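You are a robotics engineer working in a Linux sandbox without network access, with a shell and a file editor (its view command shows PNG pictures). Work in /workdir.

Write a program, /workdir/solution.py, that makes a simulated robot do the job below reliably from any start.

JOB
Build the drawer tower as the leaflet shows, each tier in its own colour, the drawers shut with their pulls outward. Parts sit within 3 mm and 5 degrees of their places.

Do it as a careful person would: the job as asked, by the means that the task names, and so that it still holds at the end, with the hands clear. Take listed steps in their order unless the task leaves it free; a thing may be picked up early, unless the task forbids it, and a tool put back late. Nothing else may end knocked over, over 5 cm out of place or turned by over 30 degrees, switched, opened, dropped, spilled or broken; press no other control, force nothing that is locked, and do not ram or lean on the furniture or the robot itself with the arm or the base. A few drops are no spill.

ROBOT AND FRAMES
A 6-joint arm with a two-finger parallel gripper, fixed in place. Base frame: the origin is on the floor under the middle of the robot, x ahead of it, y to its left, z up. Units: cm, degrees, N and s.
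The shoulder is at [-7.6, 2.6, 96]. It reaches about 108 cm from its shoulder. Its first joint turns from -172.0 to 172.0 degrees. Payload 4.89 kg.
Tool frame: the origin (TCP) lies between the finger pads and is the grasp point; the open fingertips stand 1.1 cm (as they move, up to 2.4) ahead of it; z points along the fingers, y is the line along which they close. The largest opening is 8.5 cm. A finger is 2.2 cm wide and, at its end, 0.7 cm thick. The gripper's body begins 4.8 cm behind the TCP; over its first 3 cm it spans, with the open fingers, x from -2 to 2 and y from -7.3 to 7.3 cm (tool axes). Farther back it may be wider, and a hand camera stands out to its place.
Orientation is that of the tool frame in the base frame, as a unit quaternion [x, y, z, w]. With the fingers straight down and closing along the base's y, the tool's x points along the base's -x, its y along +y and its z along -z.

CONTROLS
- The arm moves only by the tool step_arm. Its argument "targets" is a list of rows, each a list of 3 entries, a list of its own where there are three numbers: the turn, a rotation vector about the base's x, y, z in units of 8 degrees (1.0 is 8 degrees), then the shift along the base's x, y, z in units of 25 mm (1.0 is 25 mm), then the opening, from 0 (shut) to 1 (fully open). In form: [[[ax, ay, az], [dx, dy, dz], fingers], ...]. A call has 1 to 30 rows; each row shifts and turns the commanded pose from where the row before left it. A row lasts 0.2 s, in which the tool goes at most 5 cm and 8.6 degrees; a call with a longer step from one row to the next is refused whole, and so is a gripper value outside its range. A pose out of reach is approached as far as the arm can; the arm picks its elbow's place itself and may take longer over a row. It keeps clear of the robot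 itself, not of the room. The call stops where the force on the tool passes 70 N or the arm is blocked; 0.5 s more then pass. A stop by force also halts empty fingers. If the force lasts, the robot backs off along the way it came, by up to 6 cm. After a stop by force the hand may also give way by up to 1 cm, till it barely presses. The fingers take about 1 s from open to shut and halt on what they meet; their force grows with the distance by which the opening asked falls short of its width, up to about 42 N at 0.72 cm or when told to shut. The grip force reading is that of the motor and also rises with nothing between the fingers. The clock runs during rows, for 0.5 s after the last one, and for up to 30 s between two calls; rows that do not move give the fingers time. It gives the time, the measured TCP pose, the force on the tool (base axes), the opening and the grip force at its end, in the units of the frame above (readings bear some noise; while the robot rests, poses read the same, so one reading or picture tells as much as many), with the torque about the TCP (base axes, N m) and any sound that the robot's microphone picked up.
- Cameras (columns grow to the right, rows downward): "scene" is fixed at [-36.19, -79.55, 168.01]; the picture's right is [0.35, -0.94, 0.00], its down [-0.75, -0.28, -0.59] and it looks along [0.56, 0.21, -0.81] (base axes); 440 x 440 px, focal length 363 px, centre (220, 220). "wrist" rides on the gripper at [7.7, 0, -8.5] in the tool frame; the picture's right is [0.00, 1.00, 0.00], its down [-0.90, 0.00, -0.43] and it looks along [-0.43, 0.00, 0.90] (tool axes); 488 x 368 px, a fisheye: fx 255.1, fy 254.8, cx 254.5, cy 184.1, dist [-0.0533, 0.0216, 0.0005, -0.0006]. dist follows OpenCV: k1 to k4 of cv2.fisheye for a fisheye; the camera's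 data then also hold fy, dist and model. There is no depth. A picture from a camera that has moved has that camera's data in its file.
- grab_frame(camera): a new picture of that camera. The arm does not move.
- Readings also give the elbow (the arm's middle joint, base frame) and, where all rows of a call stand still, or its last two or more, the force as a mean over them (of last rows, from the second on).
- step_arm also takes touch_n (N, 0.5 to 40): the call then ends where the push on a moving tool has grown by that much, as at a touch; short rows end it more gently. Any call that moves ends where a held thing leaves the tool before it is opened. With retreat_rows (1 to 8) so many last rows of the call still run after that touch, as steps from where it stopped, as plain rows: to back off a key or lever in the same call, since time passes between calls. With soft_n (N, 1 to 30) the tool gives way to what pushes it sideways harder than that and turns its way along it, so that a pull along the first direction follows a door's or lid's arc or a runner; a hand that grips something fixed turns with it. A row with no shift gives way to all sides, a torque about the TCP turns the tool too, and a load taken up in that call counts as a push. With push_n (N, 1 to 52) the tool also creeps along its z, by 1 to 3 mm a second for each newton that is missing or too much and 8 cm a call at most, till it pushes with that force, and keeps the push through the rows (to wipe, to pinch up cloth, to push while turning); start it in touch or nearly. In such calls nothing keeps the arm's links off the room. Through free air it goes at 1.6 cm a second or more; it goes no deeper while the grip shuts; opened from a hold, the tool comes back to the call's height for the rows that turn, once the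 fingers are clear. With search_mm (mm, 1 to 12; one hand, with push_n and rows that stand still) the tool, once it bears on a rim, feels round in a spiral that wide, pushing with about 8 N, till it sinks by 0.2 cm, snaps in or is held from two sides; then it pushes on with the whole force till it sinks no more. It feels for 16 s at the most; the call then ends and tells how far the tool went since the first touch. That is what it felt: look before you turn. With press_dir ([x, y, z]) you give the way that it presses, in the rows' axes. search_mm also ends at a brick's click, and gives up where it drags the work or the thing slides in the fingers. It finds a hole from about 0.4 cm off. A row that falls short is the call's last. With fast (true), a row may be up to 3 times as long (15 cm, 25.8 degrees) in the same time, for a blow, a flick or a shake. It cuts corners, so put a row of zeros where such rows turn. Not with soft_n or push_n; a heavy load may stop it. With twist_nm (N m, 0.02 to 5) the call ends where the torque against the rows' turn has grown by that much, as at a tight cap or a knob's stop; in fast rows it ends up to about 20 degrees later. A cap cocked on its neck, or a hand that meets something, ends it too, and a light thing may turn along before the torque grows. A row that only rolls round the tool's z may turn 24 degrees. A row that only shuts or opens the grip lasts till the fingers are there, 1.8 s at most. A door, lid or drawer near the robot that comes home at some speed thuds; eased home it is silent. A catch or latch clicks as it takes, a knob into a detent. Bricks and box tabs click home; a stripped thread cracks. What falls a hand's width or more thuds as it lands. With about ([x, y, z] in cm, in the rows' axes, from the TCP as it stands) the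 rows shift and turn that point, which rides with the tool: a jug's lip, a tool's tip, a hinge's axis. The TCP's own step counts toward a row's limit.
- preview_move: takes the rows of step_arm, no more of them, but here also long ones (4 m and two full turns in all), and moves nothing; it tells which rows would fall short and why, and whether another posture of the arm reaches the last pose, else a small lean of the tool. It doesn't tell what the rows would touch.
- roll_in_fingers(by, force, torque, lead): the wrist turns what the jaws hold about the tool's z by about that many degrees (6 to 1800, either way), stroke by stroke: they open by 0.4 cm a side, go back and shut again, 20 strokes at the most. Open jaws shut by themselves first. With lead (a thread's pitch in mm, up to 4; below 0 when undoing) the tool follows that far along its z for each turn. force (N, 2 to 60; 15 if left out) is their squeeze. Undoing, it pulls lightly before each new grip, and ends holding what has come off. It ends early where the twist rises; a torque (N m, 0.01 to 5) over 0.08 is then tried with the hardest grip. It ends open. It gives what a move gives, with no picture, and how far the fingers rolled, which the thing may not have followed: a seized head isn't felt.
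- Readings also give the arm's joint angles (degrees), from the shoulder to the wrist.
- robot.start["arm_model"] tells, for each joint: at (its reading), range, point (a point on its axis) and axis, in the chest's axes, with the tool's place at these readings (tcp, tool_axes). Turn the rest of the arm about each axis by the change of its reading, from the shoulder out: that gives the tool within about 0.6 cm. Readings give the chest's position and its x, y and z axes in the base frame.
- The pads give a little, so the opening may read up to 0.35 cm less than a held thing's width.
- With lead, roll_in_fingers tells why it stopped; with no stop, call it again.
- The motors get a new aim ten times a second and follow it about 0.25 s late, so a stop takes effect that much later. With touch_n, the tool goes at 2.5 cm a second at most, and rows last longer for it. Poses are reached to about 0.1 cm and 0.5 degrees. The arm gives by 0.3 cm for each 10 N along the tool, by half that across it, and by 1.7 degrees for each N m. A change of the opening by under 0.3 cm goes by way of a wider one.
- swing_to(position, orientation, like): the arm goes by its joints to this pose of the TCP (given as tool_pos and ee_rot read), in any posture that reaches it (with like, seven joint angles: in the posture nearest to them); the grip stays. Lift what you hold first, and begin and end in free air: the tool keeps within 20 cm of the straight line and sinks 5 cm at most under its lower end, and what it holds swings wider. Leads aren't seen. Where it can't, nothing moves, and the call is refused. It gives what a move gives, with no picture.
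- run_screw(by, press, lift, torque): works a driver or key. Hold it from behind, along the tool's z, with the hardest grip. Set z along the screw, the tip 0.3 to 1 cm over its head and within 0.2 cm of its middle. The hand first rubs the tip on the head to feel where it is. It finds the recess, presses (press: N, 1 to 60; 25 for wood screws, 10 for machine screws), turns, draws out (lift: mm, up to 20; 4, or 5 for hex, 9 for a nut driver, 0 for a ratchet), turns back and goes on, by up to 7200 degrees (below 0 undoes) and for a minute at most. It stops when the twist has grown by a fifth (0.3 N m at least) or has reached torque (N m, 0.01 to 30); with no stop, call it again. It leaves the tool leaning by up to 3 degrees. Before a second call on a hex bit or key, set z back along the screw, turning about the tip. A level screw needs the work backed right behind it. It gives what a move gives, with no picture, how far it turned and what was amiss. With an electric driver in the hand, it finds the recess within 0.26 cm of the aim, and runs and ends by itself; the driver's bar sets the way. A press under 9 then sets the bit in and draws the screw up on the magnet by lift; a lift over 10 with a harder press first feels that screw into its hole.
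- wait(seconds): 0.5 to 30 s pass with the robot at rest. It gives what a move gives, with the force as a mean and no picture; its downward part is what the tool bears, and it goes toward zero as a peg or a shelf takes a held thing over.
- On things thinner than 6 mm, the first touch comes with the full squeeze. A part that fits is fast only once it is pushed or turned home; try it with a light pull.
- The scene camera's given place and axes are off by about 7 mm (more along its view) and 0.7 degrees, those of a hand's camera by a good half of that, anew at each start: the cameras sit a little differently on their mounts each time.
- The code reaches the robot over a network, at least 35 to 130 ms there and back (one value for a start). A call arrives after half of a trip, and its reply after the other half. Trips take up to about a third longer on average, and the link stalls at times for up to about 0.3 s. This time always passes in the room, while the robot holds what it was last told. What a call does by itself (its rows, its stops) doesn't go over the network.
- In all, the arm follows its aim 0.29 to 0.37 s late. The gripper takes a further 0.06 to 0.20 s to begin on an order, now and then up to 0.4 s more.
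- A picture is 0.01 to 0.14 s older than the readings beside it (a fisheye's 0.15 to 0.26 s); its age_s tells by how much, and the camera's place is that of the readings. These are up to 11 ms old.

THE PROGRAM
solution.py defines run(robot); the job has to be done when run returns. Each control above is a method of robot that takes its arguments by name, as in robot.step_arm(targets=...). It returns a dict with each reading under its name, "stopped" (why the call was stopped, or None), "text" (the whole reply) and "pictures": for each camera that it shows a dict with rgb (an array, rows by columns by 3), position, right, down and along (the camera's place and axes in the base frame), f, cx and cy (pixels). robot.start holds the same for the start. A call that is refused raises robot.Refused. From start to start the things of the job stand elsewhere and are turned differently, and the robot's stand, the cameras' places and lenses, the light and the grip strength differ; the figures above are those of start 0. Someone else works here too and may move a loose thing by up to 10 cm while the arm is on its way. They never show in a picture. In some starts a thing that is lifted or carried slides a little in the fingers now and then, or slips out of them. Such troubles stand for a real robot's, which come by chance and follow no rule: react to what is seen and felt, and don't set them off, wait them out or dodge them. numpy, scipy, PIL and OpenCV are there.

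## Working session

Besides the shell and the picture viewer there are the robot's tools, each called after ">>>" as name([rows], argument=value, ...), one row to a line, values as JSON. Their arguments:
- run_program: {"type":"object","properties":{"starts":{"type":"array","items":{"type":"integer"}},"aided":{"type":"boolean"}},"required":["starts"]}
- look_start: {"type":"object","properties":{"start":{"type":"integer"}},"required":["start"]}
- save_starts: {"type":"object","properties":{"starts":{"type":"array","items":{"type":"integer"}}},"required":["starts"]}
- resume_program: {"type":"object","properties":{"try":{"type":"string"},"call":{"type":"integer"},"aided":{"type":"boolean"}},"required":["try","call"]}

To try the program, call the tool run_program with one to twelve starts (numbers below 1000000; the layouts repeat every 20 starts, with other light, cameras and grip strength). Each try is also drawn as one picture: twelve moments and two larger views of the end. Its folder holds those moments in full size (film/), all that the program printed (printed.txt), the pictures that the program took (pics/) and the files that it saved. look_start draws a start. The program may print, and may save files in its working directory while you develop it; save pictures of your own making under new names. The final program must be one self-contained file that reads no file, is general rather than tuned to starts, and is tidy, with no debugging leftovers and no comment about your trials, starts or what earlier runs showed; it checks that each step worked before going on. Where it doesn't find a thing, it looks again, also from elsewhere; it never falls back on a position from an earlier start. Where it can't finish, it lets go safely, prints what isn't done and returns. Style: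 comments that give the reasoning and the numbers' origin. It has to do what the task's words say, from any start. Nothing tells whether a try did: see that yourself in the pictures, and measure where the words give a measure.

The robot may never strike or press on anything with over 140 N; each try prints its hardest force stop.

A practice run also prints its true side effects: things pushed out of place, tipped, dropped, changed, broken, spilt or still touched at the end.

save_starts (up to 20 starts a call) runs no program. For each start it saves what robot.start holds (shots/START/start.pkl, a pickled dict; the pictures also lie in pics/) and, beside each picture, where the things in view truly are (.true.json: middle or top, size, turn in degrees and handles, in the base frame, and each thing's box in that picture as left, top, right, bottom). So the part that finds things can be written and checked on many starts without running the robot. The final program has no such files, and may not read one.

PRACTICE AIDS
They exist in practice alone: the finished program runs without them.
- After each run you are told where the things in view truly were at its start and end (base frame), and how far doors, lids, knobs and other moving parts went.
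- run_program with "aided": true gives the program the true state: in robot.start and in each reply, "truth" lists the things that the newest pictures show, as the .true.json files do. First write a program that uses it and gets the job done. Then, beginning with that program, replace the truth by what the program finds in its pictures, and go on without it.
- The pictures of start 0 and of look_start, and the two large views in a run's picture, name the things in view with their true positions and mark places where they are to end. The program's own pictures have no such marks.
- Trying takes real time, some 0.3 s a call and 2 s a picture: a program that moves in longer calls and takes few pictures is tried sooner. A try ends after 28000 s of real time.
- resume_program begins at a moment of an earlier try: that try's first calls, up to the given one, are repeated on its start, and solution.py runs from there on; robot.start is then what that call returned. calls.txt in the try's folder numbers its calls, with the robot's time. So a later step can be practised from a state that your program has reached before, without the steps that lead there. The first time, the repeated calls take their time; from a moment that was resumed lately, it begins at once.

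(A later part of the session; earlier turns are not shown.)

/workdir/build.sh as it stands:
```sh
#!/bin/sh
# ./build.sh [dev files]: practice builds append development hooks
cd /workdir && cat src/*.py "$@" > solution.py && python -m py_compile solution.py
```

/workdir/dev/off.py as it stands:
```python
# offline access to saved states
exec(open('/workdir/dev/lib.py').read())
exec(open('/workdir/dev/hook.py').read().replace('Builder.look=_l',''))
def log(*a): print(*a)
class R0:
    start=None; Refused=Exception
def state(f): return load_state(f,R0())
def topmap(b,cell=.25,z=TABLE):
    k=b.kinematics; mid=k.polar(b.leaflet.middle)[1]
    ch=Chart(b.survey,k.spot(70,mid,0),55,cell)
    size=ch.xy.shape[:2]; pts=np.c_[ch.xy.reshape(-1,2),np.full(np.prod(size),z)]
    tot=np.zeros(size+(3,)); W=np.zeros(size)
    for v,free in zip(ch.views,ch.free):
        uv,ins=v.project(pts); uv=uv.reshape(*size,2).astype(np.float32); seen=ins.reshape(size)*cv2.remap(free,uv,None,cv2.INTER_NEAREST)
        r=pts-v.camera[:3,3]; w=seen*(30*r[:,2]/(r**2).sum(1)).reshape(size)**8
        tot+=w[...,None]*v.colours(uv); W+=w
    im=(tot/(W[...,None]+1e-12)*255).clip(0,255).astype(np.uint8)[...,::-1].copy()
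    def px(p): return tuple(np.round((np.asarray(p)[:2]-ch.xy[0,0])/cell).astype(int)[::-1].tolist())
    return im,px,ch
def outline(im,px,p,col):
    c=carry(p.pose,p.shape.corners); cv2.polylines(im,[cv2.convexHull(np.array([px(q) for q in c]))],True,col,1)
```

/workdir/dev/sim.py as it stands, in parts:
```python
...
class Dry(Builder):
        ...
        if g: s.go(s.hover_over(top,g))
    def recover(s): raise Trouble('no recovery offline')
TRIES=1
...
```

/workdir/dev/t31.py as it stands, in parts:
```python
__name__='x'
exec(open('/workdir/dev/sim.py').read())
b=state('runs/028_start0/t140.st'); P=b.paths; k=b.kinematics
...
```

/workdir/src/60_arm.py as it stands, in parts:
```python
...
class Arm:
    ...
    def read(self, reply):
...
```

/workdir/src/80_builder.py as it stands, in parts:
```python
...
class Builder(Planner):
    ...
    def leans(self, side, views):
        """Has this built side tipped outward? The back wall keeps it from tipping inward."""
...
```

```bash
cd /workdir && cat src/80_builder.py
```

```text
# ---------------------------------------------------------------------------
# Handling the parts.
# ---------------------------------------------------------------------------

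class Builder(Planner):
    def pick(self, part, grip):
        arm = self.arm
        # A part that has been found at the same place again and again is there, even if it shows poorly from close by.
        expected, enough = part.pose, max(0.42, BORNE_OUT - 0.06 * len(self.failed))
        self.failed.append(grip)
        arm.set_fingers(max(grip.open, PEEP))
        self.go(self.hover_over(part, grip))
        seen = self.refit(part, [self.look()], enough)
        if not seen and not part.upright:       # it may lie in another way than it seemed to, so it has to be found anew
            self.loose.remove(part)
        if not seen or abs(between(expected, part.pose)[5]) > 10:
            raise Trouble(f"the {part} does not stand as it was last seen")
        self.reach_for(part, grip)
        self.close_on(part, grip)
        self.failed.clear()
        self.loose.remove(part)
        self.vacated.append(part.at(part.pose))
        if part.kind not in RACKED:
            self.measure_held(resting=True)
        arm.line(shift(z=LIFT[part.kind]) @ arm.aim, stride=1.0, rest=2)
        log("  lifted", arm.gap, arm.force, arm.reply["time"])
        self.measure_held()

    def reach_for(self, part, grip):
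        """From over the part, feel down until it is between the fingers."""
        arm, above, way = self.arm, self.hover_over(part, grip, 1.0), self.way_out(part, grip)
        arm.set_fingers(grip.open)
        arm.line(above, rest=1)
        arm.settle(above, within=0.07)
        if not arm.line(shift(*way * between(arm.pose, part.pose @ grip.taking)[2]) @ arm.aim, stride=0.5, rest=1, touch_n=5):
            arm.line(shift(*way * 5) @ arm.aim)
            raise Trouble(f"the fingers met something on their way down to the {part}")

    def close_on(self, part, grip, tipped=True):
        """The fingers centre the part and square it to themselves; in their own plane it stays as it was."""
        arm = self.arm
        off = untwist(inverse(arm.pose) @ part.pose @ (grip.taking if tipped else grip.tool))
        arm.set_fingers(0)
        arm.follow([], 2)
        log("  gripped", arm.gap, arm.reply["finger_force"], arm.force, off)
        if abs(arm.gap - grip.width) > min(0.4, grip.width / 2):
            arm.set_fingers(grip.open)
            raise Trouble(f"the fingers did not close on the {part}")
        self.in_hand = self.as_taken = twist(off * (1, 0, 1, 0, 1, 0)) @ inverse(grip.tool)
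        self.held, self.grip, arm.holding = part, grip, grip.width

    def release(self):
        arm, part = self.arm, self.held
        part.pose = arm.pose @ self.in_hand
        self.held = None
        arm.set_fingers(self.grip.width + LET_GO)
        arm.follow([], 1)
        return part

    def rise_from(self, part):
        """Up out of the part, to where it can be seen between the fingers."""
        arm = self.arm
        rise = between(arm.pose, self.hover_over(part, self.grip))[2] + 1
        arm.line(shift(*self.way_out(part, self.grip) * min(rise, HEADROOM)) @ arm.aim, stride=1.0)
        arm.set_fingers(WIDEST if self.paths.room(arm.pose, WIDEST, self.things()) > 0.8 else arm.opening)
        arm.follow([], 1)
        return self.look()

    def lower(self, depth, force):
        """Down by up to this much. True if the push has grown by `force` before that."""
        return not self.arm.line(shift(z=-depth) @ self.arm.aim, stride=0.2 if depth < 2.5 else 0.35, touch_n=force)

    def set_down(self, goal):
        """Put the held part on the table or a tray, by feel."""
        self.go(shift(z=3) @ goal @ inverse(self.in_hand))
        self.measure_held()
        self.arm.line(shift(z=TRAY + 0.7) @ goal @ inverse(self.in_hand), stride=0.5, touch_n=4)
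        self.lower(TRAY + 1.5, 2.5)
        part = self.release()
        part.pose = levelled(part.at(nudged(goal, between(goal, part.pose) * (1, 1, 1, 0, 0, 1))))
        self.loose.append(part)
        if not self.refit(part, [self.rise_from(part)]):
            raise Trouble(f"the {part} does not stand where it was put")

    # --- From above ---

    def vantages(self, over, parts):
        """A held plate hides what is under it. These poses beside `over` leave most of the parts in view."""
        points = np.vstack([carry(part.pose, part.shape.points[::3]) for part in parts])

        def worth(tool):
            seen = self.held_view.imagined_from(tool).visible(points, [self.held.at(tool @ self.in_hand)])
            return seen.mean() - length(between(over, tool)) / 100
        return sorted((shift(x, y, 1) @ over for x, y in itertools.product(range(-12, 13, 3), repeat=2)), key=worth)[:-12:-1]

    def sight(self, place):
        """Bring the held part near its place and measure both in one picture, so that the camera's errors cancel."""
        kind = self.held.kind
        # A side would come within 1 mm of the back wall, so it keeps outboard while it is below its top.
        outboard = shift(0.6 * np.sign(place[0, 3]) if kind == "side" else 0)
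        over = shift(z=LEAD_IN[kind] + 1.5) @ self.datum(kind, place) @ outboard @ place @ inverse(self.in_hand)
        hovers = self.vantages(over, self.tier_at(place)[1:]) if kind in ("deck", "top") else []
        self.go(next((hover for hover in hovers if self.way_to(hover)), over))
        goal = self.datum(kind, place, [self.measure_held()]) @ place
        if kind in ("side", "deck", "top"):     # else they end at the back of their play, which adds up over six joints
            goal = shift(*-0.05 * self.tower[:3, 1]) @ goal
        if hovers:
            self.arm.line(shift(z=LEAD_IN[kind] + 3) @ goal @ inverse(self.in_hand), stride=2.0, rest=2)
            self.measure_held()
        return goal

    def square_up(self, goal):
        """Stand a side that has slid on its tabs, just beside their slots, and grip it anew."""
        arm, part, beside = self.arm, self.held, goal @ shift(0, 0.7, LEAD_IN["side"])
        arm.line(shift(z=0.7) @ beside @ inverse(self.in_hand), stride=0.3, rest=1, touch_n=3)
        if self.lower(1.8, 2.5):
            standing = untwist(inverse(beside) @ arm.pose @ self.in_hand)
            log("  stood", standing)
            part.pose = beside @ shift(y=standing[1])
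            arm.set_fingers(self.grip.width + 0.5)      # so little that it cannot fall over
            arm.line(part.pose @ self.grip.tool, stride=0.3, rest=2, touch_n=4)
            self.close_on(part, self.grip, tipped=False)
        arm.line(shift(z=0.6) @ arm.aim, stride=0.5, rest=2)
        self.measure_held()
        if self.slid:       # a slide that is only imagined would make it seem home when it stands on its tabs
            self.in_hand = self.as_taken

    def back_off(self, ready):
        """Up from what the held part has met, to see whether that has moved it in the fingers."""
        self.arm.line(shift(z=max(0, between(self.arm.pose, ready)[2]) + 0.7) @ self.arm.aim, stride=0.5, rest=2)
        self.measure_held()

    def feel_in(self, goal):
        """Lower the held part to this pose. If it meets something on the way, raise it again and say False."""
        arm, depth, home = self.arm, LEAD_IN[self.held.kind], goal @ inverse(self.in_hand)
        target = ready = shift(z=depth + 0.3) @ home
        for _ in range(3 * arm.line(ready, stride=0.5, rest=1, touch_n=4)):
            arm.settle(target)
            self.lower(between(home, arm.pose)[2] + 0.8, 4)
            log("  seat", untwist(inverse(goal) @ arm.pose @ self.in_hand), arm.gap)
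            if between(home, arm.pose)[2] < min(depth / 2, 1.2):
                return True
            # The joints lag unevenly as they start, so it may have strayed. It now barely presses and can be slid over.
            target = shift(z=between(ready, arm.pose)[2] + 0.03) @ ready
            if length(between(arm.pose, target)[:2]) < 0.06:
                break
        self.back_off(ready)
        return False

    def ease_in(self, goal):
        """The same for the wide drawer, which has only 1 mm to spare on each side.

        It dips its left edge between the sides and moves over to the left one, which leaves room for the right
        edge. It comes down 7 mm ahead of the back wall, and is slid back just above the floor.
        """
        arm = self.arm
        way = [goal @ shift(x, y, z) @ turn(y=roll) @ inverse(self.in_hand) for x, y, z, roll in (
            (0.13, -0.7, WALL + 0.7, -3), (0.13, -0.7, WALL, -3), (-0.17, -0.7, WALL, -3), (-0.17, -0.7, WALL - 0.7, 0),
            (0, -0.7, WALL - 1.2, 0), (0, -0.7, 0.6, 0), (0, 0, 0.6, 0))]
        for pose in way:
            if not arm.line(pose, stride=0.3, rest=1, touch_n=3):
                log("  seat", untwist(inverse(goal) @ arm.pose @ self.in_hand), arm.gap)
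                self.back_off(way[0])
                return False
            arm.settle(pose, 0.07, 0.1)
            log("  eased", untwist(inverse(goal) @ arm.pose @ self.in_hand), arm.force)
        self.lower(1.2, 3)
        log("  seat", untwist(inverse(goal) @ arm.pose @ self.in_hand), arm.gap)
        return True

    def insert(self, approach):
        """Put the held part into the pose that `approach` brings it over, and let go. The tabs' chamfers
        catch an error of 1.5 mm, so where it does not go in, places that far around are tried."""
        kind = self.held.kind
        for radius, angles in ((0.15, (90, 270, 0, 180)), (0.2, (45, 225, 135, 315)), (0.32, range(0, 360, 45))):
            goal = approach()
            for count, aside in enumerate([(0, 0), (0, 0), *(radius * turn(z=angle)[:2, 0] for angle in angles)]):
                if kind == "side" and (count == 2 or self.slid):
                    self.square_up(goal)
                if (self.ease_in if kind == "wide drawer" else self.feel_in)(goal @ shift(*aside)):
                    part = self.release()
                    part.pose = goal
                    return part
        raise Trouble(f"the {self.held} does not go in")

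    def seat(self, place):
        part = self.insert(lambda: self.sight(place))
        part.place = place
        self.built.append(part)
        view = self.rise_from(part)
        if part.kind == "divider":      # seen edge-on, it would look the same if it stood up at one end
            self.arm.line(shift(*-2 * place[0, 3] * self.tower[:3, 0]) @ self.arm.aim, rest=2)
            view = self.look()
        self.check_built(part, [view])

    def lay_down(self, goal):
        def approach():
            self.go(shift(z=LEAD_IN[self.held.kind] + 1.5) @ goal @ inverse(self.in_hand))
            self.measure_held()
            return goal

        if self.held.kind not in RACKED:
            return self.set_down(goal)
        self.loose.append(self.insert(approach))
        self.rise_from(self.loose[-1])

    # --- From the front ---

    def thread(self, goal, outward, out):
        """Push the held drawer on till it stands `out` or catches on the tower's front; returns how far it stands out.

        Its back passes the sides' front edges at 9.45 cm and the start of the deck's middle rib at 8.9 cm.
        Between these it is eased outward, away from the rib, as it can no longer catch on the side.
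        """
        arm, way = self.arm, goal[:3, 1]

        def push(by, stride):
            arm.line(shift(*way * by) @ arm.aim, stride, rest=1, touch_n=2.5)
            log("  slid", untwist(inverse(goal) @ arm.pose @ self.in_hand), arm.force, bool(arm.stopped))
            return -untwist(inverse(goal) @ arm.pose @ self.in_hand)[1]

        left = push(1.1, 0.15)
        for _ in range(4):
            if 8.55 < left < 9.35:
                arm.line(shift(*outward * 0.11 - way * max(0, 9.2 - left)) @ arm.aim, stride=0.15, rest=1)
                left = push(max(left, 9.2) - 8.3, 0.15)
        for _ in range(3):
            if BALANCED < left < 8.55:
                left = push(left - out, 0.4)
        return left

    def slide_in(self, place):
        """Put the held drawer most of the way into its opening, let go, and push it shut."""
        arm = self.arm
        out = self.left_out(self.grip, self.tower @ place, self.things()) or 3.8
        # Right before the tower the hand hides it, so it is measured from farther off.
        goal = self.datum("small drawer", place, self.face_tower(place[2, 3] + 2)) @ place
        way, outward = goal[:3, 1], goal[:3, 0] * np.sign(place[0, 3])
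        self.go(goal @ shift(0, -11, 0.25) @ inverse(self.in_hand))
        # It has about 1 mm to spare on each side, and 2 mm above and below when it is 0.24 cm up.
        for inward, up in ((0.05, 0.27), (0.17, 0.38), (0.05, 0.45), (0.1, 0.12), (-0.08, 0.3), (0.28, 0.3), (0.1, 0.6)):
            self.measure_held()
            ready = shift(*outward * -inward) @ goal @ shift(0, -10.3, up) @ inverse(self.in_hand)
            arm.line(ready, stride=0.5, rest=1)
            arm.settle(ready, upright=0.06)
            left = self.thread(goal, outward, out)
            if left < BALANCED:
                break
            arm.line(shift(*way * (left - 11)) @ arm.aim, stride=0.5, rest=2)
        else:
            raise Trouble(f"the {self.held} catches on the tower")
        arm.line(shift(z=-0.15) @ arm.aim)
        part = self.release()
        part.pose, part.place = goal @ shift(y=-left), place
        self.built.append(part)
        arm.line(shift(*way * -4.5) @ arm.aim, stride=1.0)
        self.shut(part)
        self.check_built(part, self.face_tower(place[2, 3] + 2))

    def shut(self, drawer):
        """Push on the drawer's pull with the shut fingers until it is home."""
        arm, goal, way = self.arm, self.tower @ drawer.place, self.tower[:3, 1]
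        out = -untwist(inverse(goal) @ drawer.pose)[1]
        # The front edge of the fingertips passes 0.4 cm under the pull, which ends 5.97 cm from the middle.
        home = goal @ shift(0, -5.97 + 0.1, 1.88) @ pointing(90, 20) @ shift(1.1, 0, -tip_ahead(0))
        before = shift(*way * -(out + 1.2)) @ home
        if length(between(arm.pose, before)[:3]) > 7:
            self.go(shift(*way * -3) @ before)
        arm.set_fingers(0)
        arm.line(before, stride=1.5, rest=1)
        arm.line(shift(*way * -0.6) @ home, stride=0.4, rest=1, touch_n=3)
        for _ in range(3):
            arm.line(shift(*way * (between(arm.pose, home)[:3] @ way)) @ arm.aim, stride=0.1, rest=1, touch_n=2)
            short = between(arm.pose, home)[:3] @ way
            log("  pushed", (arm.stopped or "")[:30], round(short, 2), arm.force)
            if short < 0.08:
                break
        drawer.pose = goal @ shift(y=-max(0, short))
        arm.line(shift(*way * -3) @ arm.aim, stride=1.0)

    # --- Checking ---

    def measure_error(self, part, views):
        """How far a built part is off its place (shift and turn), or None if it is not seen there.

        Edges of like colour are faint and easily mistaken, so its own place counts unless another is clearly better.
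        """
        goal, others = self.datum(part.kind, part.place, views) @ part.place, self.things(part)
        placed, astray = part.at(goal), part.at(part.pose)
        fit([placed], views, others, goal, (0.1, 0.15, 0.05, 0.2, 0.2, 0.6), reaches=(3, 2, 2))
        fit([astray], views, others, part.pose, (0.3, 0.3, 0.1, 1, 1, 2), (0.3, 0.6, 0, 0, 0, 1.5))
        trial = max(placed, astray, key=lambda trial: support([trial], views, others) + 0.08 * (trial is placed))
        error, score = untwist(inverse(goal) @ trial.pose), support([trial], views, others)
        log("  check", views[0].id, part, round(score, 2), error, "" if trial is placed else "ASTRAY %.2f" % support([placed], views, others))
        if score > 0.45 and "drawer" in part.kind:
            part.pose = goal @ twist(error * (1, 1, 0, 0, 0, 1))
        return error if score > 0.45 else None

    def check_built(self, part, views):
        """A part that two looks do not show in its place counts as loose again. Drawers may still stand out."""
        for second in (False, True):
            error = self.measure_error(part, self.face_tower(part.place[2, 3] + 2, 25) + views if second else views)
            if error is not None and (np.abs(error) < (0.3, 5 if "drawer" in part.kind else 0.3, 0.3, 4, 4, 4)).all():
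                return
        self.built.remove(part)
        if error is not None:
            part.pose = self.datum(part.kind, part.place) @ part.place @ twist(error)
            self.loose.append(part)
        raise Trouble(f"the {part} is not in its place")

    def leans(self, side, views):
        """Has this built side tipped outward? The back wall keeps it from tipping inward."""
        sign, others = np.sign(side.place[0, 3]), self.things(side)
        hinge = self.tower @ shift(*side.place[:3, 3]) @ shift(sign * side.shape.high[0])
        scores = []
        for lean, span in ((0, 0), (13, 3), (19, 3)):
            trial = side.at(hinge @ turn(y=sign * lean) @ inverse(hinge) @ side.pose)
            fit([trial], views, others, hinge, (0.06, 0.1, 0.05, 1e-3, 0.5 + span, 0.4), (0, 0, 0, 0, span, 0), (3, 2, 2))
            scores.append(support([trial], views, others))
        log("  side", views[0].id, side, np.round(scores, 2), "LEANS" * bool(max(scores) > scores[0] + 0.15))
        return max(scores) > scores[0] + 0.15

    def straighten(self, side):
        """Push the side's upper edge with the shut fingers till it is 1 mm from upright; it leans out by 1.5 cm at most."""
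        arm, sign = self.arm, np.sign(side.place[0, 3])
        spot = self.tower @ shift(*side.place[:3, 3]) @ shift(sign * (side.shape.high[0] + 0.1 + 1.1), 0, 3.8 + tip_ahead(0))
        outward, up = shift(*sign * 1.9 * self.tower[:3, 0]), np.array([0, 0, 4])
        homes = [spot @ pointing(heading) for heading in (0, 180)]
        home = next((home for home in homes if self.free_line(outward @ home, up, 0, self.things())), None)
        if home is None:
            raise Trouble(f"the {side} leans and cannot be reached")
        arm.set_fingers(0)
        self.go(shift(*up) @ outward @ home)
        if arm.line(outward @ home, stride=0.5, touch_n=4):
            arm.line(home, stride=0.2, rest=1, touch_n=3)
        log("  straightened", arm.stopped, arm.force, between(home, arm.pose))
        arm.line(shift(*up) @ outward @ home, stride=1.0)

    def check_sides(self, place):
        """Before a plate is fetched for this place: a side that was tipped by over 10 degrees stays so, and would miss its slots."""
        below = place @ shift(z=-WALL)
        for last in (False, False, True):
            views = self.face_tower(below[2, 3] + 2)
            self.datum("side", below, views)
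            tipped = [side for side in self.tier_at(below) if side.kind == "side" and self.leans(side, views)]
            if not tipped:
                return
            if last:
                raise Trouble(f"the {tipped[0]} does not stand upright")
            for side in tipped:
                self.straighten(side)

    def inspect(self):
        """Work on the tower may have jarred a drawer, so see that all are shut."""
        for tier in range(3):
            drawers = [part for part in self.built if "drawer" in part.kind and abs(part.place[2, 3] - floor_of(tier)) < 1]
            for attempt in range(4):
                views = self.face_tower(floor_of(tier) + 2, (0, 25, -25, 0)[attempt])
                errors = [self.measure_error(part, views) for part in drawers]
                # Drawers are pushed to 1 mm, and within 3 mm they count as shut.
                ajar = [part for part, error in zip(drawers, errors) if error is None or error[1] < -0.2]
                if not ajar:
                    break
                for part in ajar:
                    self.shut(part)
            else:
                raise Trouble(f"the {ajar[0]} is not seen to be shut")

    def true_up(self):
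        """Pushing the drawers in takes up the play of the six joints, all backward, by up to 3 mm in all.
        So the fingers close on the top's rim where it ought to be, which draws it over the base again."""
        arm = self.arm
        base, top = (next(part for part in self.built if part.kind == kind) for kind in ("base", "top"))
        for last in (False, False, True):
            views = self.face_tower(floor_of(1) + 2)
            self.datum("deck", shift(z=floor_of(1)), views)
            seen = [part.at(part.pose) for part in (base, top)]
            for trial, part in zip(seen, (base, top)):
                fit([trial], views, self.things(part), trial.pose, (0.3, 0.3, 1e-3, 1e-3, 1e-3, 1), (0.35, 0.35, 0, 0, 0, 0), (3, 2, 2))
            lean = (inverse(seen[0].pose) @ seen[1].pose)[1, 3]
            log("  lean", views[0].id, untwist(inverse(seen[0].pose) @ seen[1].pose))
            grip = next((grip for grip in grips_for("top") if abs(grip.tool[1, 1]) > 0.9 and self.can_take(top, grip, self.things(top))), None)
            if last or abs(lean) < 0.12 or grip is None:
                return
            self.go(self.hover_over(top, grip))
            self.datum("cup", top.place @ shift(z=PLATE), [self.look()])
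            self.reach_for(top.at(top.pose @ shift(y=-np.clip(lean, -0.25, 0.25))), grip)
            arm.set_fingers(0)
            arm.follow([], 2)
            log("  trued", arm.gap, arm.force)
            arm.set_fingers(grip.open)
            arm.follow([], 1)
            arm.line(shift(z=5) @ arm.aim, stride=1.0)

    # --- The steps ---

    def site_base(self, base):
        for site in self.tower_sites(base):
            plan = self.plan([base], site, self.can_lower)
            if plan:
                self.pick(*plan[:2])
                self.set_down(site)
                self.loose.remove(base)
                base.place = STEPS[0][2]
                self.built.append(base)
                return
        drawers = sorted((part for part in self.loose if part.kind == "small drawer"),
                         key=lambda part: length(part.middle[:2] - self.workplace))
        if not any(self.restage([drawer]) for drawer in drawers):
            raise Trouble("there is no free place for the base")

    def restage(self, parts, goal=None):
        """Stand one of the parts in the open: out of the way, or turned so that one grip serves from there
        to the goal. False if there is no way to."""
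        for spot in self.resting_places(parts[0]):
            if goal is None or self.plan([parts[0].at(spot)], goal, self.can_build, but=parts[:1]):
                plan = self.plan(parts, spot, self.can_lower)
                if plan:
                    self.pick(*plan[:2])
                    self.lay_down(plan[2])
                    return True
        return False

    def add(self, kind, colour, place):
        parts = [part for part in self.loose if (part.kind, part.colour) == (kind, colour)]
        if not parts:
            raise Trouble(f"no {colour} {kind} was found")
        if kind == "base":
            return self.site_base(parts[0])
        goal = self.datum(kind, place) @ place
        if any(self.restage([part], goal) or self.restage([part]) for part in parts if not part.upright):
            return
        if kind in PLATES:
            self.check_sides(place)
        plan = self.plan([part for part in parts if part.upright], goal, self.can_build)
        # A grip that has failed twice is only tried again if there is no other way.
        if (plan is None or self.failed.count(plan[1]) >= 2) and self.restage(parts, goal):
            return
        if plan is None:        # it may have been mistaken, so it has to be found anew
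            self.loose.remove(parts[0])
            self.look_around(parts[0].middle)
            raise Trouble(f"the {parts[0]} cannot be reached")
        part, grip, way = plan
        log("plan", part, round(grip.cost, 1), self.kinematics.joints(part.pose @ grip.taking), self.kinematics.joints(way @ grip.tool))
        self.pick(part, grip)
        (self.slide_in if kind == "small drawer" else self.seat)(place @ inverse(goal) @ way)

    # --- When something has gone wrong ---

    def put_aside(self):
        """Put the held part back into its rack, or down in the open, so that it can be taken anew."""
        for spot in self.resting_places(self.held):
            way = self.way_round(self.held, self.grip, spot, self.can_lower, self.things())
            if way is not None:
                return self.lay_down(way)
        raise Trouble(f"there is nowhere to put the {self.held}")

    def recover(self):
        """Empty the hand and find out anew how things stand."""
        arm, spot = self.arm, self.arm.pose[:3, 3]
        if self.held and not arm.holding:
            self.held = None
            arm.set_fingers(self.grip.width + LET_GO)
        if self.paths.room(arm.pose, arm.gap, self.things(), self.load(), arm.joints) < 1:
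            with contextlib.suppress(Trouble):      # as far as the arm reaches
                arm.line(shift(z=4) @ arm.pose, stride=0.5, touch_n=8)
        if self.held:
            self.put_aside()
        if len(self.built) > 1:
            place = STEPS[min(len(self.built), len(STEPS) - 1)][2]
            views = self.face_tower(place[2, 3], 25) + self.face_tower(place[2, 3], -25)
            self.measure_built(self.tier_at(place), self.built, views)
        if len(self.built) == 1:    # someone may have moved the bare base
            base = self.built[0]
            if not self.refit(base, self.look_at(base.middle, 26, [0, 30, -30])):
                self.vacated.append(self.built.pop())
                self.look_around(base.middle)
        self.look_around(spot)
        self.search()

    def persist(self, action, mend):
        """Carry out the action; after trouble, mend things and try again."""
        for attempt in range(TRIES):
            try:
                if attempt:
                    mend()
                return action()
            except (Trouble, self.robot.Refused) as trouble:
                print(f"Trouble: {trouble}.")
                log("TROUBLE", trouble, "call", self.robot.n, self.arm.reply["time"])
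                note(self, "t%02d%d.st" % (len(self.built), attempt))
        raise Trouble(f"{TRIES} tries in a row failed")

    def build(self):
        if not self.surveyed:
            self.persist(self.take_stock, lambda: None)
        for _ in range(3 * len(STEPS)):     # a part may have to be stood aside first
            if len(self.built) == len(STEPS):
                note(self, "s18.st")
                self.persist(self.inspect, lambda: None)
                return self.persist(self.true_up, lambda: None)
            log("STEP", len(self.built), STEPS[len(self.built)][:2], self.arm.reply["time"], "call", self.robot.n)
            note(self, "s%02d.st" % len(self.built))
            self.persist(lambda: self.add(*STEPS[len(self.built)]), self.recover)
        raise Trouble("the work does not get on")

    def withdraw(self):
        """Lay down what is still held, in the open if the arm gets there, and take the hand away."""
        arm = self.arm
        if arm.holding:
            with contextlib.suppress(Trouble, StopIteration):
                aside = next(self.resting_places(self.held)) - arm.pose @ self.in_hand
                self.go(shift(*aside[:2, 3], 3) @ arm.pose)
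        if arm.holding:
            self.lower(arm.pose[2, 3] - TABLE, 3)
            self.release()
            arm.line(shift(z=8) @ arm.aim, stride=1.0)
        self.held = None
        if self.leaflet:
            self.go(shift(*self.kinematics.spot(48, self.ahead, 108)) @ pointing(self.ahead))


TRIES = 7
```

```bash
cd /workdir && python - <<'E'
s=open('dev/sim.py').read()
if 'def leans' not in s:
    s=s.replace("    def recover(s)","    def leans(s,*a): return False\n    def recover(s)")
    open('dev/sim.py','w').write(s)
E
(OMP_NUM_THREADS=1 python dev/sim.py 0 1 2 3 4 5 6 7 8 9 > /tmp/simA.txt 2>&1 &) ; OMP_NUM_THREADS=1 timeout 560 python dev/sim.py 10 11 12 13 14 15 16 17 18 19 > /tmp/simB.txt 2>&1; cat /tmp/simA.txt /tmp/simB.txt | cut -c1-330
```

```text
0 ok (array([72., -4.]), 0) robot s 726 cpu 63 [(0.0,), 2.0, 4.0, 0.0, 0.0, 0.0, 0.0, 0.0, 1.0, 0.0, 0.0, 0.0, 0.0, (0.0,), 1.5, (5.5,), 1.5, 0.5, 0.5, 3.0, 'true 2.0'] []
1 ok (array([75.,  0.]), 0) robot s 689 cpu 50 [(0.0,), 2.0, 3.0, 0.0, 0.0, 4.0, 0.0, 0.0, 1.0, 0.0, 0.0, 0.0, 0.0, 1.5, (0.0,), 1.5, 0.5, 0.5, 3.0, 'true 2.0'] []
2 ok (array([80.,  5.]), 0) robot s 719 cpu 48 [(0.0,), 3.0, 6.0, 0.0, 0.0, 0.0, 0.0, 0.0, 1.0, 0.0, 0.0, 0.0, 0.0, 1.5, (1.5,), 1.5, 0.5, (0.0,), 0.5, 3.0, 'true 2.0'] []
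3 ok (array([72.,  0.]), 30) robot s 680 cpu 46 [(0.0,), 5.2, 9.0, 0.0, 0.0, 5.0, 0.0, 0.0, 2.0, 0.0, 0.0, 0.0, 0.0, 1.5, 1.5, 0.5, 0.5, 3.0, 'true 2.0'] []
4 ok (array([ 50., -24.]), 0) robot s 724 cpu 36 [(0.0,), 0.0, 0.0, 0.0, 0.0, 1.0, 0.0, 0.0, 0.0, 0.0, 0.0, 0.0, 0.0, 1.5, (0.0,), 1.5, 0.5, 0.5, 0.0, 'true 2.0'] []
5 ok (array([66., -8.]), 0) robot s 723 cpu 63 [(0.0,), 0.0, 2.0, 0.0, 0.0, 0.0, 0.0, 0.0, 0.0, 0.0, 0.0, 0.0, 0.0, 1.5, (0.0,), 1.5, 0.5, (0.0,), 0.5, 1.0, 'true 2.0'] []
6 ok (array([63., -5.]), 0) robot s 668 cpu 40 [(0.0,), 0.0, 0.0, 0.0, 0.0, 0.0, 0.0, 0.0, 0.0, 0.0, 0.0, 0.0, 0.0, 1.5, (0.0,), 1.5, 0.5, 0.5, 1.0, 'true 2.0'] []
7 ok (array([64.,  5.]), 0) robot s 656 cpu 37 [(0.0,), 0.0, 1.0, 0.0, 0.0, 0.0, 0.0, 0.0, 0.0, 0.0, 0.0, 0.0, 0.0, 1.5, 1.5, 0.5, 0.5, 1.0, 'true 2.0'] []
8 ok (array([68., -8.]), 0) robot s 680 cpu 43 [(0.0,), 0.0, 0.0, 0.0, 0.0, 0.0, 0.0, 0.0, 0.0, 0.0, 0.0, 0.0, 0.0, 1.5, (1.0,), 1.5, 0.5, 0.5, 2.0, 'true 2.0'] []
10 ok (array([60., -2.]), 0) robot s 648 cpu 50 [(0.0,), 0.0, 0.0, 0.0, 0.0, 0.0, 0.0, 0.0, 0.0, 0.0, 0.0, 0.0, 0.0, 1.5, 1.5, 0.5, 0.5, 0.0, 'true 2.0'] []
11 ok (array([63., -7.]), 0) robot s 678 cpu 46 [(0.0,), 0.0, 0.0, 0.0, 0.0, 3.0, 0.0, 0.0, 0.0, 0.0, 0.0, 0.0, 0.0, 1.5, 1.5, 0.5, (0.0,), 0.5, 1.0, 'true 2.0'] []
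12 ok (array([63.,  6.]), 0) robot s 648 cpu 43 [(0.0,), 0.0, 0.0, 0.0, 0.0, 0.0, 0.0, 0.0, 0.0, 0.0, 0.0, 0.0, 0.0, 1.5, 1.5, 0.5, 0.5, 1.0, 'true 2.0'] []
13 ok (array([70.,  0.]), 0) robot s 687 cpu 45 [(0.0,), 0.0, 1.0, 0.0, 0.0, 0.0, 0.0, 0.0, 0.0, 0.0, 0.0, 0.0, 0.0, 1.5, (0.5,), 1.5, 0.5, 0.5, 2.0, 'true 2.0'] []
14 ok (array([63., -3.]), 0) robot s 652 cpu 39 [(0.0,), 0.0, 0.0, 0.0, 0.0, 0.0, 0.0, 0.0, 0.0, 0.0, 0.0, 0.0, 0.0, 1.5, 1.5, 0.5, 1.5, 1.0, 'true 2.0'] []
15 ok (array([76., -4.]), 0) robot s 693 cpu 47 [(0.0,), 2.0, 4.0, 0.0, 0.0, 5.0, 0.0, 0.0, 1.0, 0.0, 0.0, 0.0, 0.0, 1.5, (0.0,), 1.5, 0.5, 0.5, 3.0, 'true 2.0'] []
16 ok (array([68., -1.]), 0) robot s 716 cpu 48 [(0.0,), 0.0, 1.0, 0.0, 0.0, 0.0, 0.0, 0.0, 0.0, 0.0, 0.0, 0.0, 0.0, (0.0,), 1.5, (0.0,), 1.5, 0.5, 0.5, 2.0, 'true 2.0'] []
17 ok (array([68., -6.]), 0) robot s 720 cpu 46 [(0.0,), 2.0, 3.0, 0.0, 0.0, 0.0, 0.0, 0.0, 1.0, 0.0, 0.0, 0.0, 0.0, (0.0,), 1.5, (0.0,), 1.5, 0.5, 0.5, 2.0, 'true 2.0'] []
  UNREACHABLE row [ 27.15 -96.09  87.2 ] [ -77.63   84.41   12.72  120.52  123.42 -128.14] line pick
  UNREACHABLE row [ 27.15 -96.09  87.2 ] [ -77.63   84.41   12.72  120.52  123.42 -128.14] line pick
  UNREACHABLE row [ 27.15 -96.09  87.2 ] [ -77.63   84.41   12.72  120.52  123.42 -128.14] line pick
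18 ok (array([63.,  0.]), 0) robot s 719 cpu 43 [(0.0,), 3.0, 4.0, 0.0, 0.0, 0.0, 0.0, 0.0, 1.0, 0.0, 0.0, 0.0, 0.0, 1.5, (0.0,), 1.5, 0.5, (0.0,), 0.5, 1.0, 'true 2.0'] []
19 ok (array([68., -1.]), 0) robot s 714 cpu 47 [(0.0,), 0.0, 0.0, 0.0, 0.0, 0.0, 0.0, 0.0, 0.0, 0.0, 0.0, 0.0, 0.0, (0.0,), 1.5, (0.0,), 1.5, 0.5, 0.5, 2.0, 'true 2.0'] []
```

```bash
cd /workdir && cat src/70_surveyor.py src/90_run.py
```

```text
# ---------------------------------------------------------------------------
# Getting about and keeping track of the parts.
# ---------------------------------------------------------------------------

class Surveyor:
    def __init__(self, robot):
        self.robot, self.arm = robot, Arm(robot)
        self.kinematics, self.paths = self.arm.kinematics, Paths(self.arm.kinematics)
        self.leaflet, self.loose, self.built = None, [], []
        self.held = self.grip = self.held_view = None
        self.in_hand = self.as_taken = None     # the held part's pose in the tool frame, now and at first
        self.usual = 1.0        # how well its edges showed when it was taken
        self.slid = False       # the held part has moved in the fingers
        self.vacated = []       # where parts stood before
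        self.failed = []        # the grips that have come to nothing in the present step
        self.survey, self.surveyed, self.sweeps = [], [], 0

    def things(self, *but):
        return [part for part in [self.leaflet, *self.loose, *self.built] if part is not None and part not in but]

    @property
    def tower(self):
        return self.built[0].pose @ shift(z=-FEET)

    @property
    def ahead(self):
        """The bearing of the leaflet; the kit is laid out to both sides of it."""
        return self.kinematics.polar(self.leaflet.middle)[1]

    def load(self):
        return None if self.held is None else carry_balls(self.in_hand, self.held.shape.balls)

    def way_to(self, goal):
        return self.paths.route(self.arm.pose, self.arm.joints, goal, self.arm.gap, self.things(), self.load())

    def go(self, goal, legs=None):
        arm = self.arm
        legs = legs or self.way_to(goal)
        if legs is None:
            raise Trouble("there is no clear way for the arm")
        if length(between(arm.aim, arm.pose)[:3]) > 0.6:
            arm.aim = arm.pose
        # Down among the parts, one may stand where it is not known, so the last stretch is felt for.
        guarded = len(legs) > 1 and self.paths.lowest(goal, arm.gap, self.load()) < self.paths.CRUISE
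        arm.along(legs[:-1] if guarded else legs, rest=0 if guarded else 2)
        if guarded and not arm.line(goal, 0.5, rest=1, touch_n=8):
            raise Trouble("the hand met something on its way")

    def look(self):
        if self.held is not None:
            self.held.pose = self.arm.pose @ self.in_hand
        return self.arm.look()

    def look_at(self, spot, distance, turns, lean=0):
        """A picture of the spot, from the first of these headings (from straight out) that can be had."""
        bearing = self.kinematics.polar(spot)[1]
        for more, heading in itertools.product((0, 15, -15, 30, -30, 45), turns):
            # The picture is clear of the fingers round a ray that is 11 degrees off the tool's z.
            camera = shift(*spot) @ pointing(bearing + heading, lean + more) @ turn(y=-11) @ shift(z=-distance)
            goal = camera @ turn(y=11) @ shift(-7.7, 0, 8.5)
            if self.paths.room(goal, self.arm.gap if self.held else WIDEST, self.things(), self.load()) > 1.5:
                legs = self.way_to(goal)
                if legs:
                    self.go(goal, legs)
                    if not self.held and self.arm.opening < WIDEST:
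                        self.arm.set_fingers(WIDEST)
                    return [self.look()]
        return []

    def face_tower(self, height, aside=0):
        """A picture of the tower's front at this height."""
        spot = carry(self.tower, [0, -3, height])
        heading, distance = wrap(yaw_of(self.tower) + 90 - self.kinematics.polar(spot)[1]), 31 if self.held else 26
        # Between the robot and a near tower there may only be room to look from the side.
        views = (self.look_at(spot, distance, (heading + aside) * np.array([1, 0.5, 0]), 30)
                 or self.look_at(spot, distance + 4, heading + np.array([25, -25, 50, -50]) * (np.sign(aside) or 1), 30))
        if not views:
            raise Trouble("the tower's front cannot be looked at")
        return views

    # --- Finding ---

    def sweep(self):
        """Pictures along two arcs round the hub, each time from other places."""
        views, stagger = [], (0, 7, -5)[self.sweeps % 3]
        self.sweeps += 1
        for radius, height, lean, bearings in ((52, 103, 0, (30, 8, -14, -36)), (74, 97, 12, (-36, -14, 8, 30))):
            for bearing in np.add(bearings, self.ahead + stagger):
                # The first joint may not get that far, and the tower may stand in the way.
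                for up, less in itertools.product((0, 6), (0, 4, 8, 12)):
                    goal = shift(*self.kinematics.spot(radius, bearing + less, height + up)) @ pointing(bearing, lean)
                    legs = self.way_to(goal) if self.paths.room(goal, WIDEST, self.things(), self.load()) > 2 else None
                    if legs:
                        self.go(goal, legs)
                        views.append(self.look())
                        break
        if len(views) < 3:
            raise Trouble("the table cannot be looked over")
        return views

    def chart(self, views, spots, margin, cell):
        """The leaflet and the tower have the kit's colours too, so they are left out."""
        return Chart(views, spots, margin, cell, [self.leaflet, *(part for part in self.built if part.kind in PLATES)])

    def whole_chart(self, views, cell):
        return self.chart(views, [self.kinematics.spot(r, self.ahead + b, 0) for r in (35, 110) for b in range(-55, 50, 5)], 2, cell)

    def missing(self, kind, colour, count):
        return count - sum((part.kind, part.colour) == (kind, colour) for part in [*self.things(), self.held] if part)

    def lacking(self):
        return [(kind, colour) for kind, colour, count in KIT if self.missing(kind, colour, count)]

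    def rack_slots(self, kind):
        """The slots in which such parts stand or stood, and the next ones."""
        known = [part.pose for part in self.loose + self.vacated if part.kind == kind and in_rack(part)]
        slots = []
        for step, pose in itertools.product((0, 1, -1, 2, -2), known):
            slot = pose @ shift(step * RACKED[kind])
            if all(length((slot - other)[:3, 3]) > 1.5 for other in slots):
                slots.append(slot)
        return slots

    def find_missing(self, chart, kit=KIT):
        for kind, colour, count in kit:
            while self.missing(kind, colour, count):
                # Racked parts hide each other and look like a tray's rim, so the first one found gives the rack.
                slots = kind in RACKED and self.rack_slots(kind)
                fallen = bool(self.surveyed)    # once the work has begun, a missing part may have been dropped
                choices = [slots or likely_places(kind, colour, chart, attitude)
                           for attitude in [UPRIGHT, *TUMBLED.get(kind, []) * fallen]]
                found = confirm(kind, colour, 1 if kind in RACKED else self.missing(kind, colour, count),
                                choices, chart.views, self.things(), fallen)
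                self.loose += found
                if not found or kind not in RACKED:
                    break

    def calibrate_camera(self, views):
        """Seeing the same parts from all sides shows how the camera really sits on the hand."""
        target = min(self.loose, key=lambda part: abs(self.kinematics.polar(part.middle)[0] - 60))
        close = [view for distance, heading, lean in ((22, 0, 15), (27, -110, 0), (20, -60, -10), (20, 60, -10), (27, 110, 0))
                 for view in self.look_at(target.middle, distance, [heading, 0.7 * heading], lean)]
        for _ in range(3):
            for view in close:
                align(view, self.loose)
            calibrate(self.loose, views + close, (4, 3, 2), 2)
        # The camera's height shows least well. But each part lies on the table or a tray, which ties it down.
        rises = np.linspace(-0.5, 0.5, 101)
        heights = np.array([underside(part) - TABLE for part in self.loose]) + rises[:, None]
        misfit = np.minimum(np.abs(heights), np.abs(heights - TRAY)).clip(0, 0.15).sum(1)
        rise = rises[(misfit + 0.2 * np.abs(rises)).argmin()]
        self.arm.mount[:3, 3] += rise * views[0].given[2, :3]
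        for part in self.loose:
            part.pose = settled(part, nearest_views(part, views + close, 5), self.things(part)).pose
        calibrate(self.loose, views + close, (4, 3, 2, 2), 1e-3)
        # With the camera well placed, these views score 0.8 and more.
        if len(close) < 3 or min(support(self.loose, [view], []) for view in close) < 0.7:
            raise Trouble("the hand camera's pictures do not agree with each other")
        self.arm.agree_with_camera(views + close)
        log("mount", untwist(self.arm.mount), rise, self.arm.offset)
        return close

    def review(self, views):
        """Forget the loose parts that these fresh views should show but do not; returns them."""
        gone = []
        for part in self.loose:
            showing = [view for view in views if shown(part, view, self.things(part)) > 0.6
                       and length(part.middle - view.camera[:3, 3]) < 40]
            if showing and not self.refit(part, nearest_views(part, showing, 2)):
                gone.append(part)
        self.loose = [part for part in self.loose if part not in gone]
        self.vacated += gone
        return gone

    def look_around(self, spot):
        """Take stock anew near this spot; a part may have been moved by up to 10 cm."""
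        spot = np.r_[spot[:2], TABLE + 2]
        views = [view for turns in ([-50, -25], [0], [50, 25]) for view in self.look_at(spot, 31, turns)]
        self.review(views)
        self.find_missing(self.chart(views, spot, 22, 0.3))
        log("around", spot, len(views), "lacking", self.lacking())
        return views

    def search(self):
        """Look for the missing parts: along the racks from near by, then over the whole table."""
        for kind in RACKED:
            slots = self.rack_slots(kind)
            if slots and any(lacked == kind for lacked, _ in self.lacking()):
                self.look_around(max((slot[:3, 3] for slot in slots[:6]), key=self.kinematics.polar))
        if self.lacking():
            views = self.sweep()
            self.review(views)
            self.find_missing(self.whole_chart(views, 0.35))
        log("search: lacking", self.lacking())

    def find_leaflet(self):
        """If the arm hides the leaflet from the scene camera, it turns aside."""
        hub, begin = shift(*self.kinematics.hub), self.arm.pose
        for angle in (0, 30, -15):
            if angle:
                self.arm.line(hub @ turn(z=angle) @ inverse(hub) @ begin, rest=2)
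            self.leaflet = find_leaflet([self.arm.overview()], self.kinematics.hub)
            if self.leaflet:
                return
        raise Trouble("the leaflet was not found")

    def measure_leaflet(self, views):
        """The scene camera places it to about 3 cm. That is too coarse, as a part may be put right beside it."""
        sheet = Part("sheet", "white", self.leaflet.pose)
        foot = shift(*sheet.pose[:3, 3]) @ turn(z=yaw_of(sheet.pose))
        fit([sheet], views, self.loose, foot, (3, 3, 1e-3, 1e-3, 1e-3, 4), (4, 4, 0, 0, 0, 4))
        log("leaflet", round(support([sheet], views, self.loose), 2), untwist(inverse(foot) @ sheet.pose @ turn(x=30)))
        if support([sheet], views, self.loose) > 0.75:
            self.leaflet = Part("leaflet", "white", sheet.pose)

    def take_stock(self):
        if self.leaflet is None:
            self.find_leaflet()
        if not self.sweeps:
            self.arm.unfold(self.ahead + 20)
        views, self.loose = self.sweep(), []
        for _ in range(2):      # the first parts found already show most of the camera's error
            if set(self.lacking()) & {entry[:2] for entry in KIT[:5]}:
                self.find_missing(self.whole_chart(views, 0.5), KIT[:5])
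                calibrate(self.loose, views, (6, 5, 4, 3, 2), 2)
        if len(self.loose) < 3:
            raise Trouble("too few of the large parts were found to check the camera by")
        close = self.calibrate_camera(views)
        self.measure_leaflet(views + close)
        for part in self.review(close):
            close += self.look_around(part.middle)
        self.survey = views + close
        self.find_missing(self.whole_chart(self.survey, 0.35))
        self.search()
        if self.lacking() and self.sweeps < 4:      # one part may have been taken for another, so begin anew once
            raise Trouble("no {1} {0} was found".format(*self.lacking()[0]))
        self.surveyed = [part.at(part.pose) for part in self.things()]

    # --- Measuring ---

    def refit(self, part, views, enough=BORNE_OUT):
        """Measure a resting part anew. False if it is no longer there."""
        others = self.things(part)
        trial = settled(part, views, others)
        trial.facing = part.facing
        face_about(trial, views, others)
        score = judge(trial, views, others)
        log("  refit", views[-1].id, part, round(score, 2), round(trial.facing, 1), between(part.pose, trial.pose))
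        if score > enough:
            part.pose, part.facing = trial.pose, trial.facing
        return score > enough

    def measure_held(self, resting=False):
        """Take a picture and see how the part lies in the fingers; returns the picture."""
        view, part, tool, others = self.look(), self.held, self.arm.pose, self.things()
        pads = tool @ shift(z=tip_ahead(self.grip.width) - 1)
        if part.kind in RACKED:
            part.pose = tool @ self.as_taken
            self.slid = track_edgewise(part, view, grip_frame(part, pads))
        elif resting:       # not lifted yet, so it is still level
            fit([part], [view], others, grip_frame(part, pads), (0.15, 0.1, 0.05, 0.3, 0.15, 0.5), (0.3, 0.15, 0, 0, 0, 0), (3, 2, 2))
            log("  taken", view.id, part, untwist(inverse(self.in_hand) @ inverse(tool) @ part.pose))
        else:
            track_held(part, view, others, grip_frame(part, pads), self.usual)
        score = support([part], [view], others)
        if score < 0.3:
            raise Trouble(f"the {part} is not seen in the fingers")
        self.in_hand, self.held_view, self.usual = inverse(tool) @ part.pose, view, score if resting else self.usual
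        return view

    def measure_built(self, parts, riders, views):
        """Fit built parts as one; the riders, which include them, are moved along."""
        held = [self.held] if self.held else []
        move(riders, np.eye(4), untwist(nudge_of(riders, views, self.things(*riders) + held)))
        others = self.things(*parts) + held
        trials = steady_fit(parts, views, others)
        score = support(trials, views, others)
        log("  track", views[0].id, parts[0], round(score, 2), untwist(inverse(parts[0].pose) @ trials[0].pose)[[0, 1, 5]])
        if score < 0.45:
            raise Trouble(f"the {parts[0]} is not seen where it was built")
        move(riders, np.eye(4), untwist(trials[0].pose @ inverse(parts[0].pose)))

    def tier_at(self, place):
        """The plates and sides round this place. Only they count, as each joint has a little play."""
        floor = self.tower[2, 3] + FEET + (place[2, 3] - 0.5) // TIER * TIER
        return [part for part in self.built
                if part.kind in (*PLATES, "side") and -0.3 < part.pose[2, 3] - floor < TIER + 0.3]

    def datum(self, kind, place, views=None):
        """The tower's frame as the parts show it on which this one is seated."""
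        if views:
            self.measure_built(self.tier_at(place), self.built, views)
        if kind != "divider":
            return self.tower
        inside = [part for part in self.built if part.kind in ("wide drawer", "divider")]
        if views:
            self.measure_built(inside, inside, views)
        return inside[0].pose @ inverse(WIDE_PLACE)


def run(robot):
    builder = Builder(robot)
    try:
        builder.build()
        print("The tower is built and its drawers are shut.")
    except Exception as trouble:    # whatever has gone wrong, the hand must still let go safely
        undone = [f"{colour} {kind}" for kind, colour, _ in STEPS[len(builder.built):]]
        print(f"Stopped: {trouble}. Not done: {', '.join(undone) or 'shutting the drawers'}.")
    try:
        builder.withdraw()
    except (Trouble, robot.Refused) as trouble:
        print(f"The hand could not be taken away: {trouble}.")
```

```bash
cd /workdir && tail -1 /tmp/simA.txt | cut -c1-300; ./build.sh dev/hook.py; df -h /workdir | tail -1; du -sh runs
```

```text
8 ok (array([68., -8.]), 0) robot s 680 cpu 43 [(0.0,), 0.0, 0.0, 0.0, 0.0, 0.0, 0.0, 0.0, 0.0, 0.0, 0.0, 0.0, 0.0, 1.5, (1.0,), 1.5, 0.5, 0.5, 2.0, 'true 2.0'] []
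/dev/vda        252G   22G   60G  27% /
20G	runs
```

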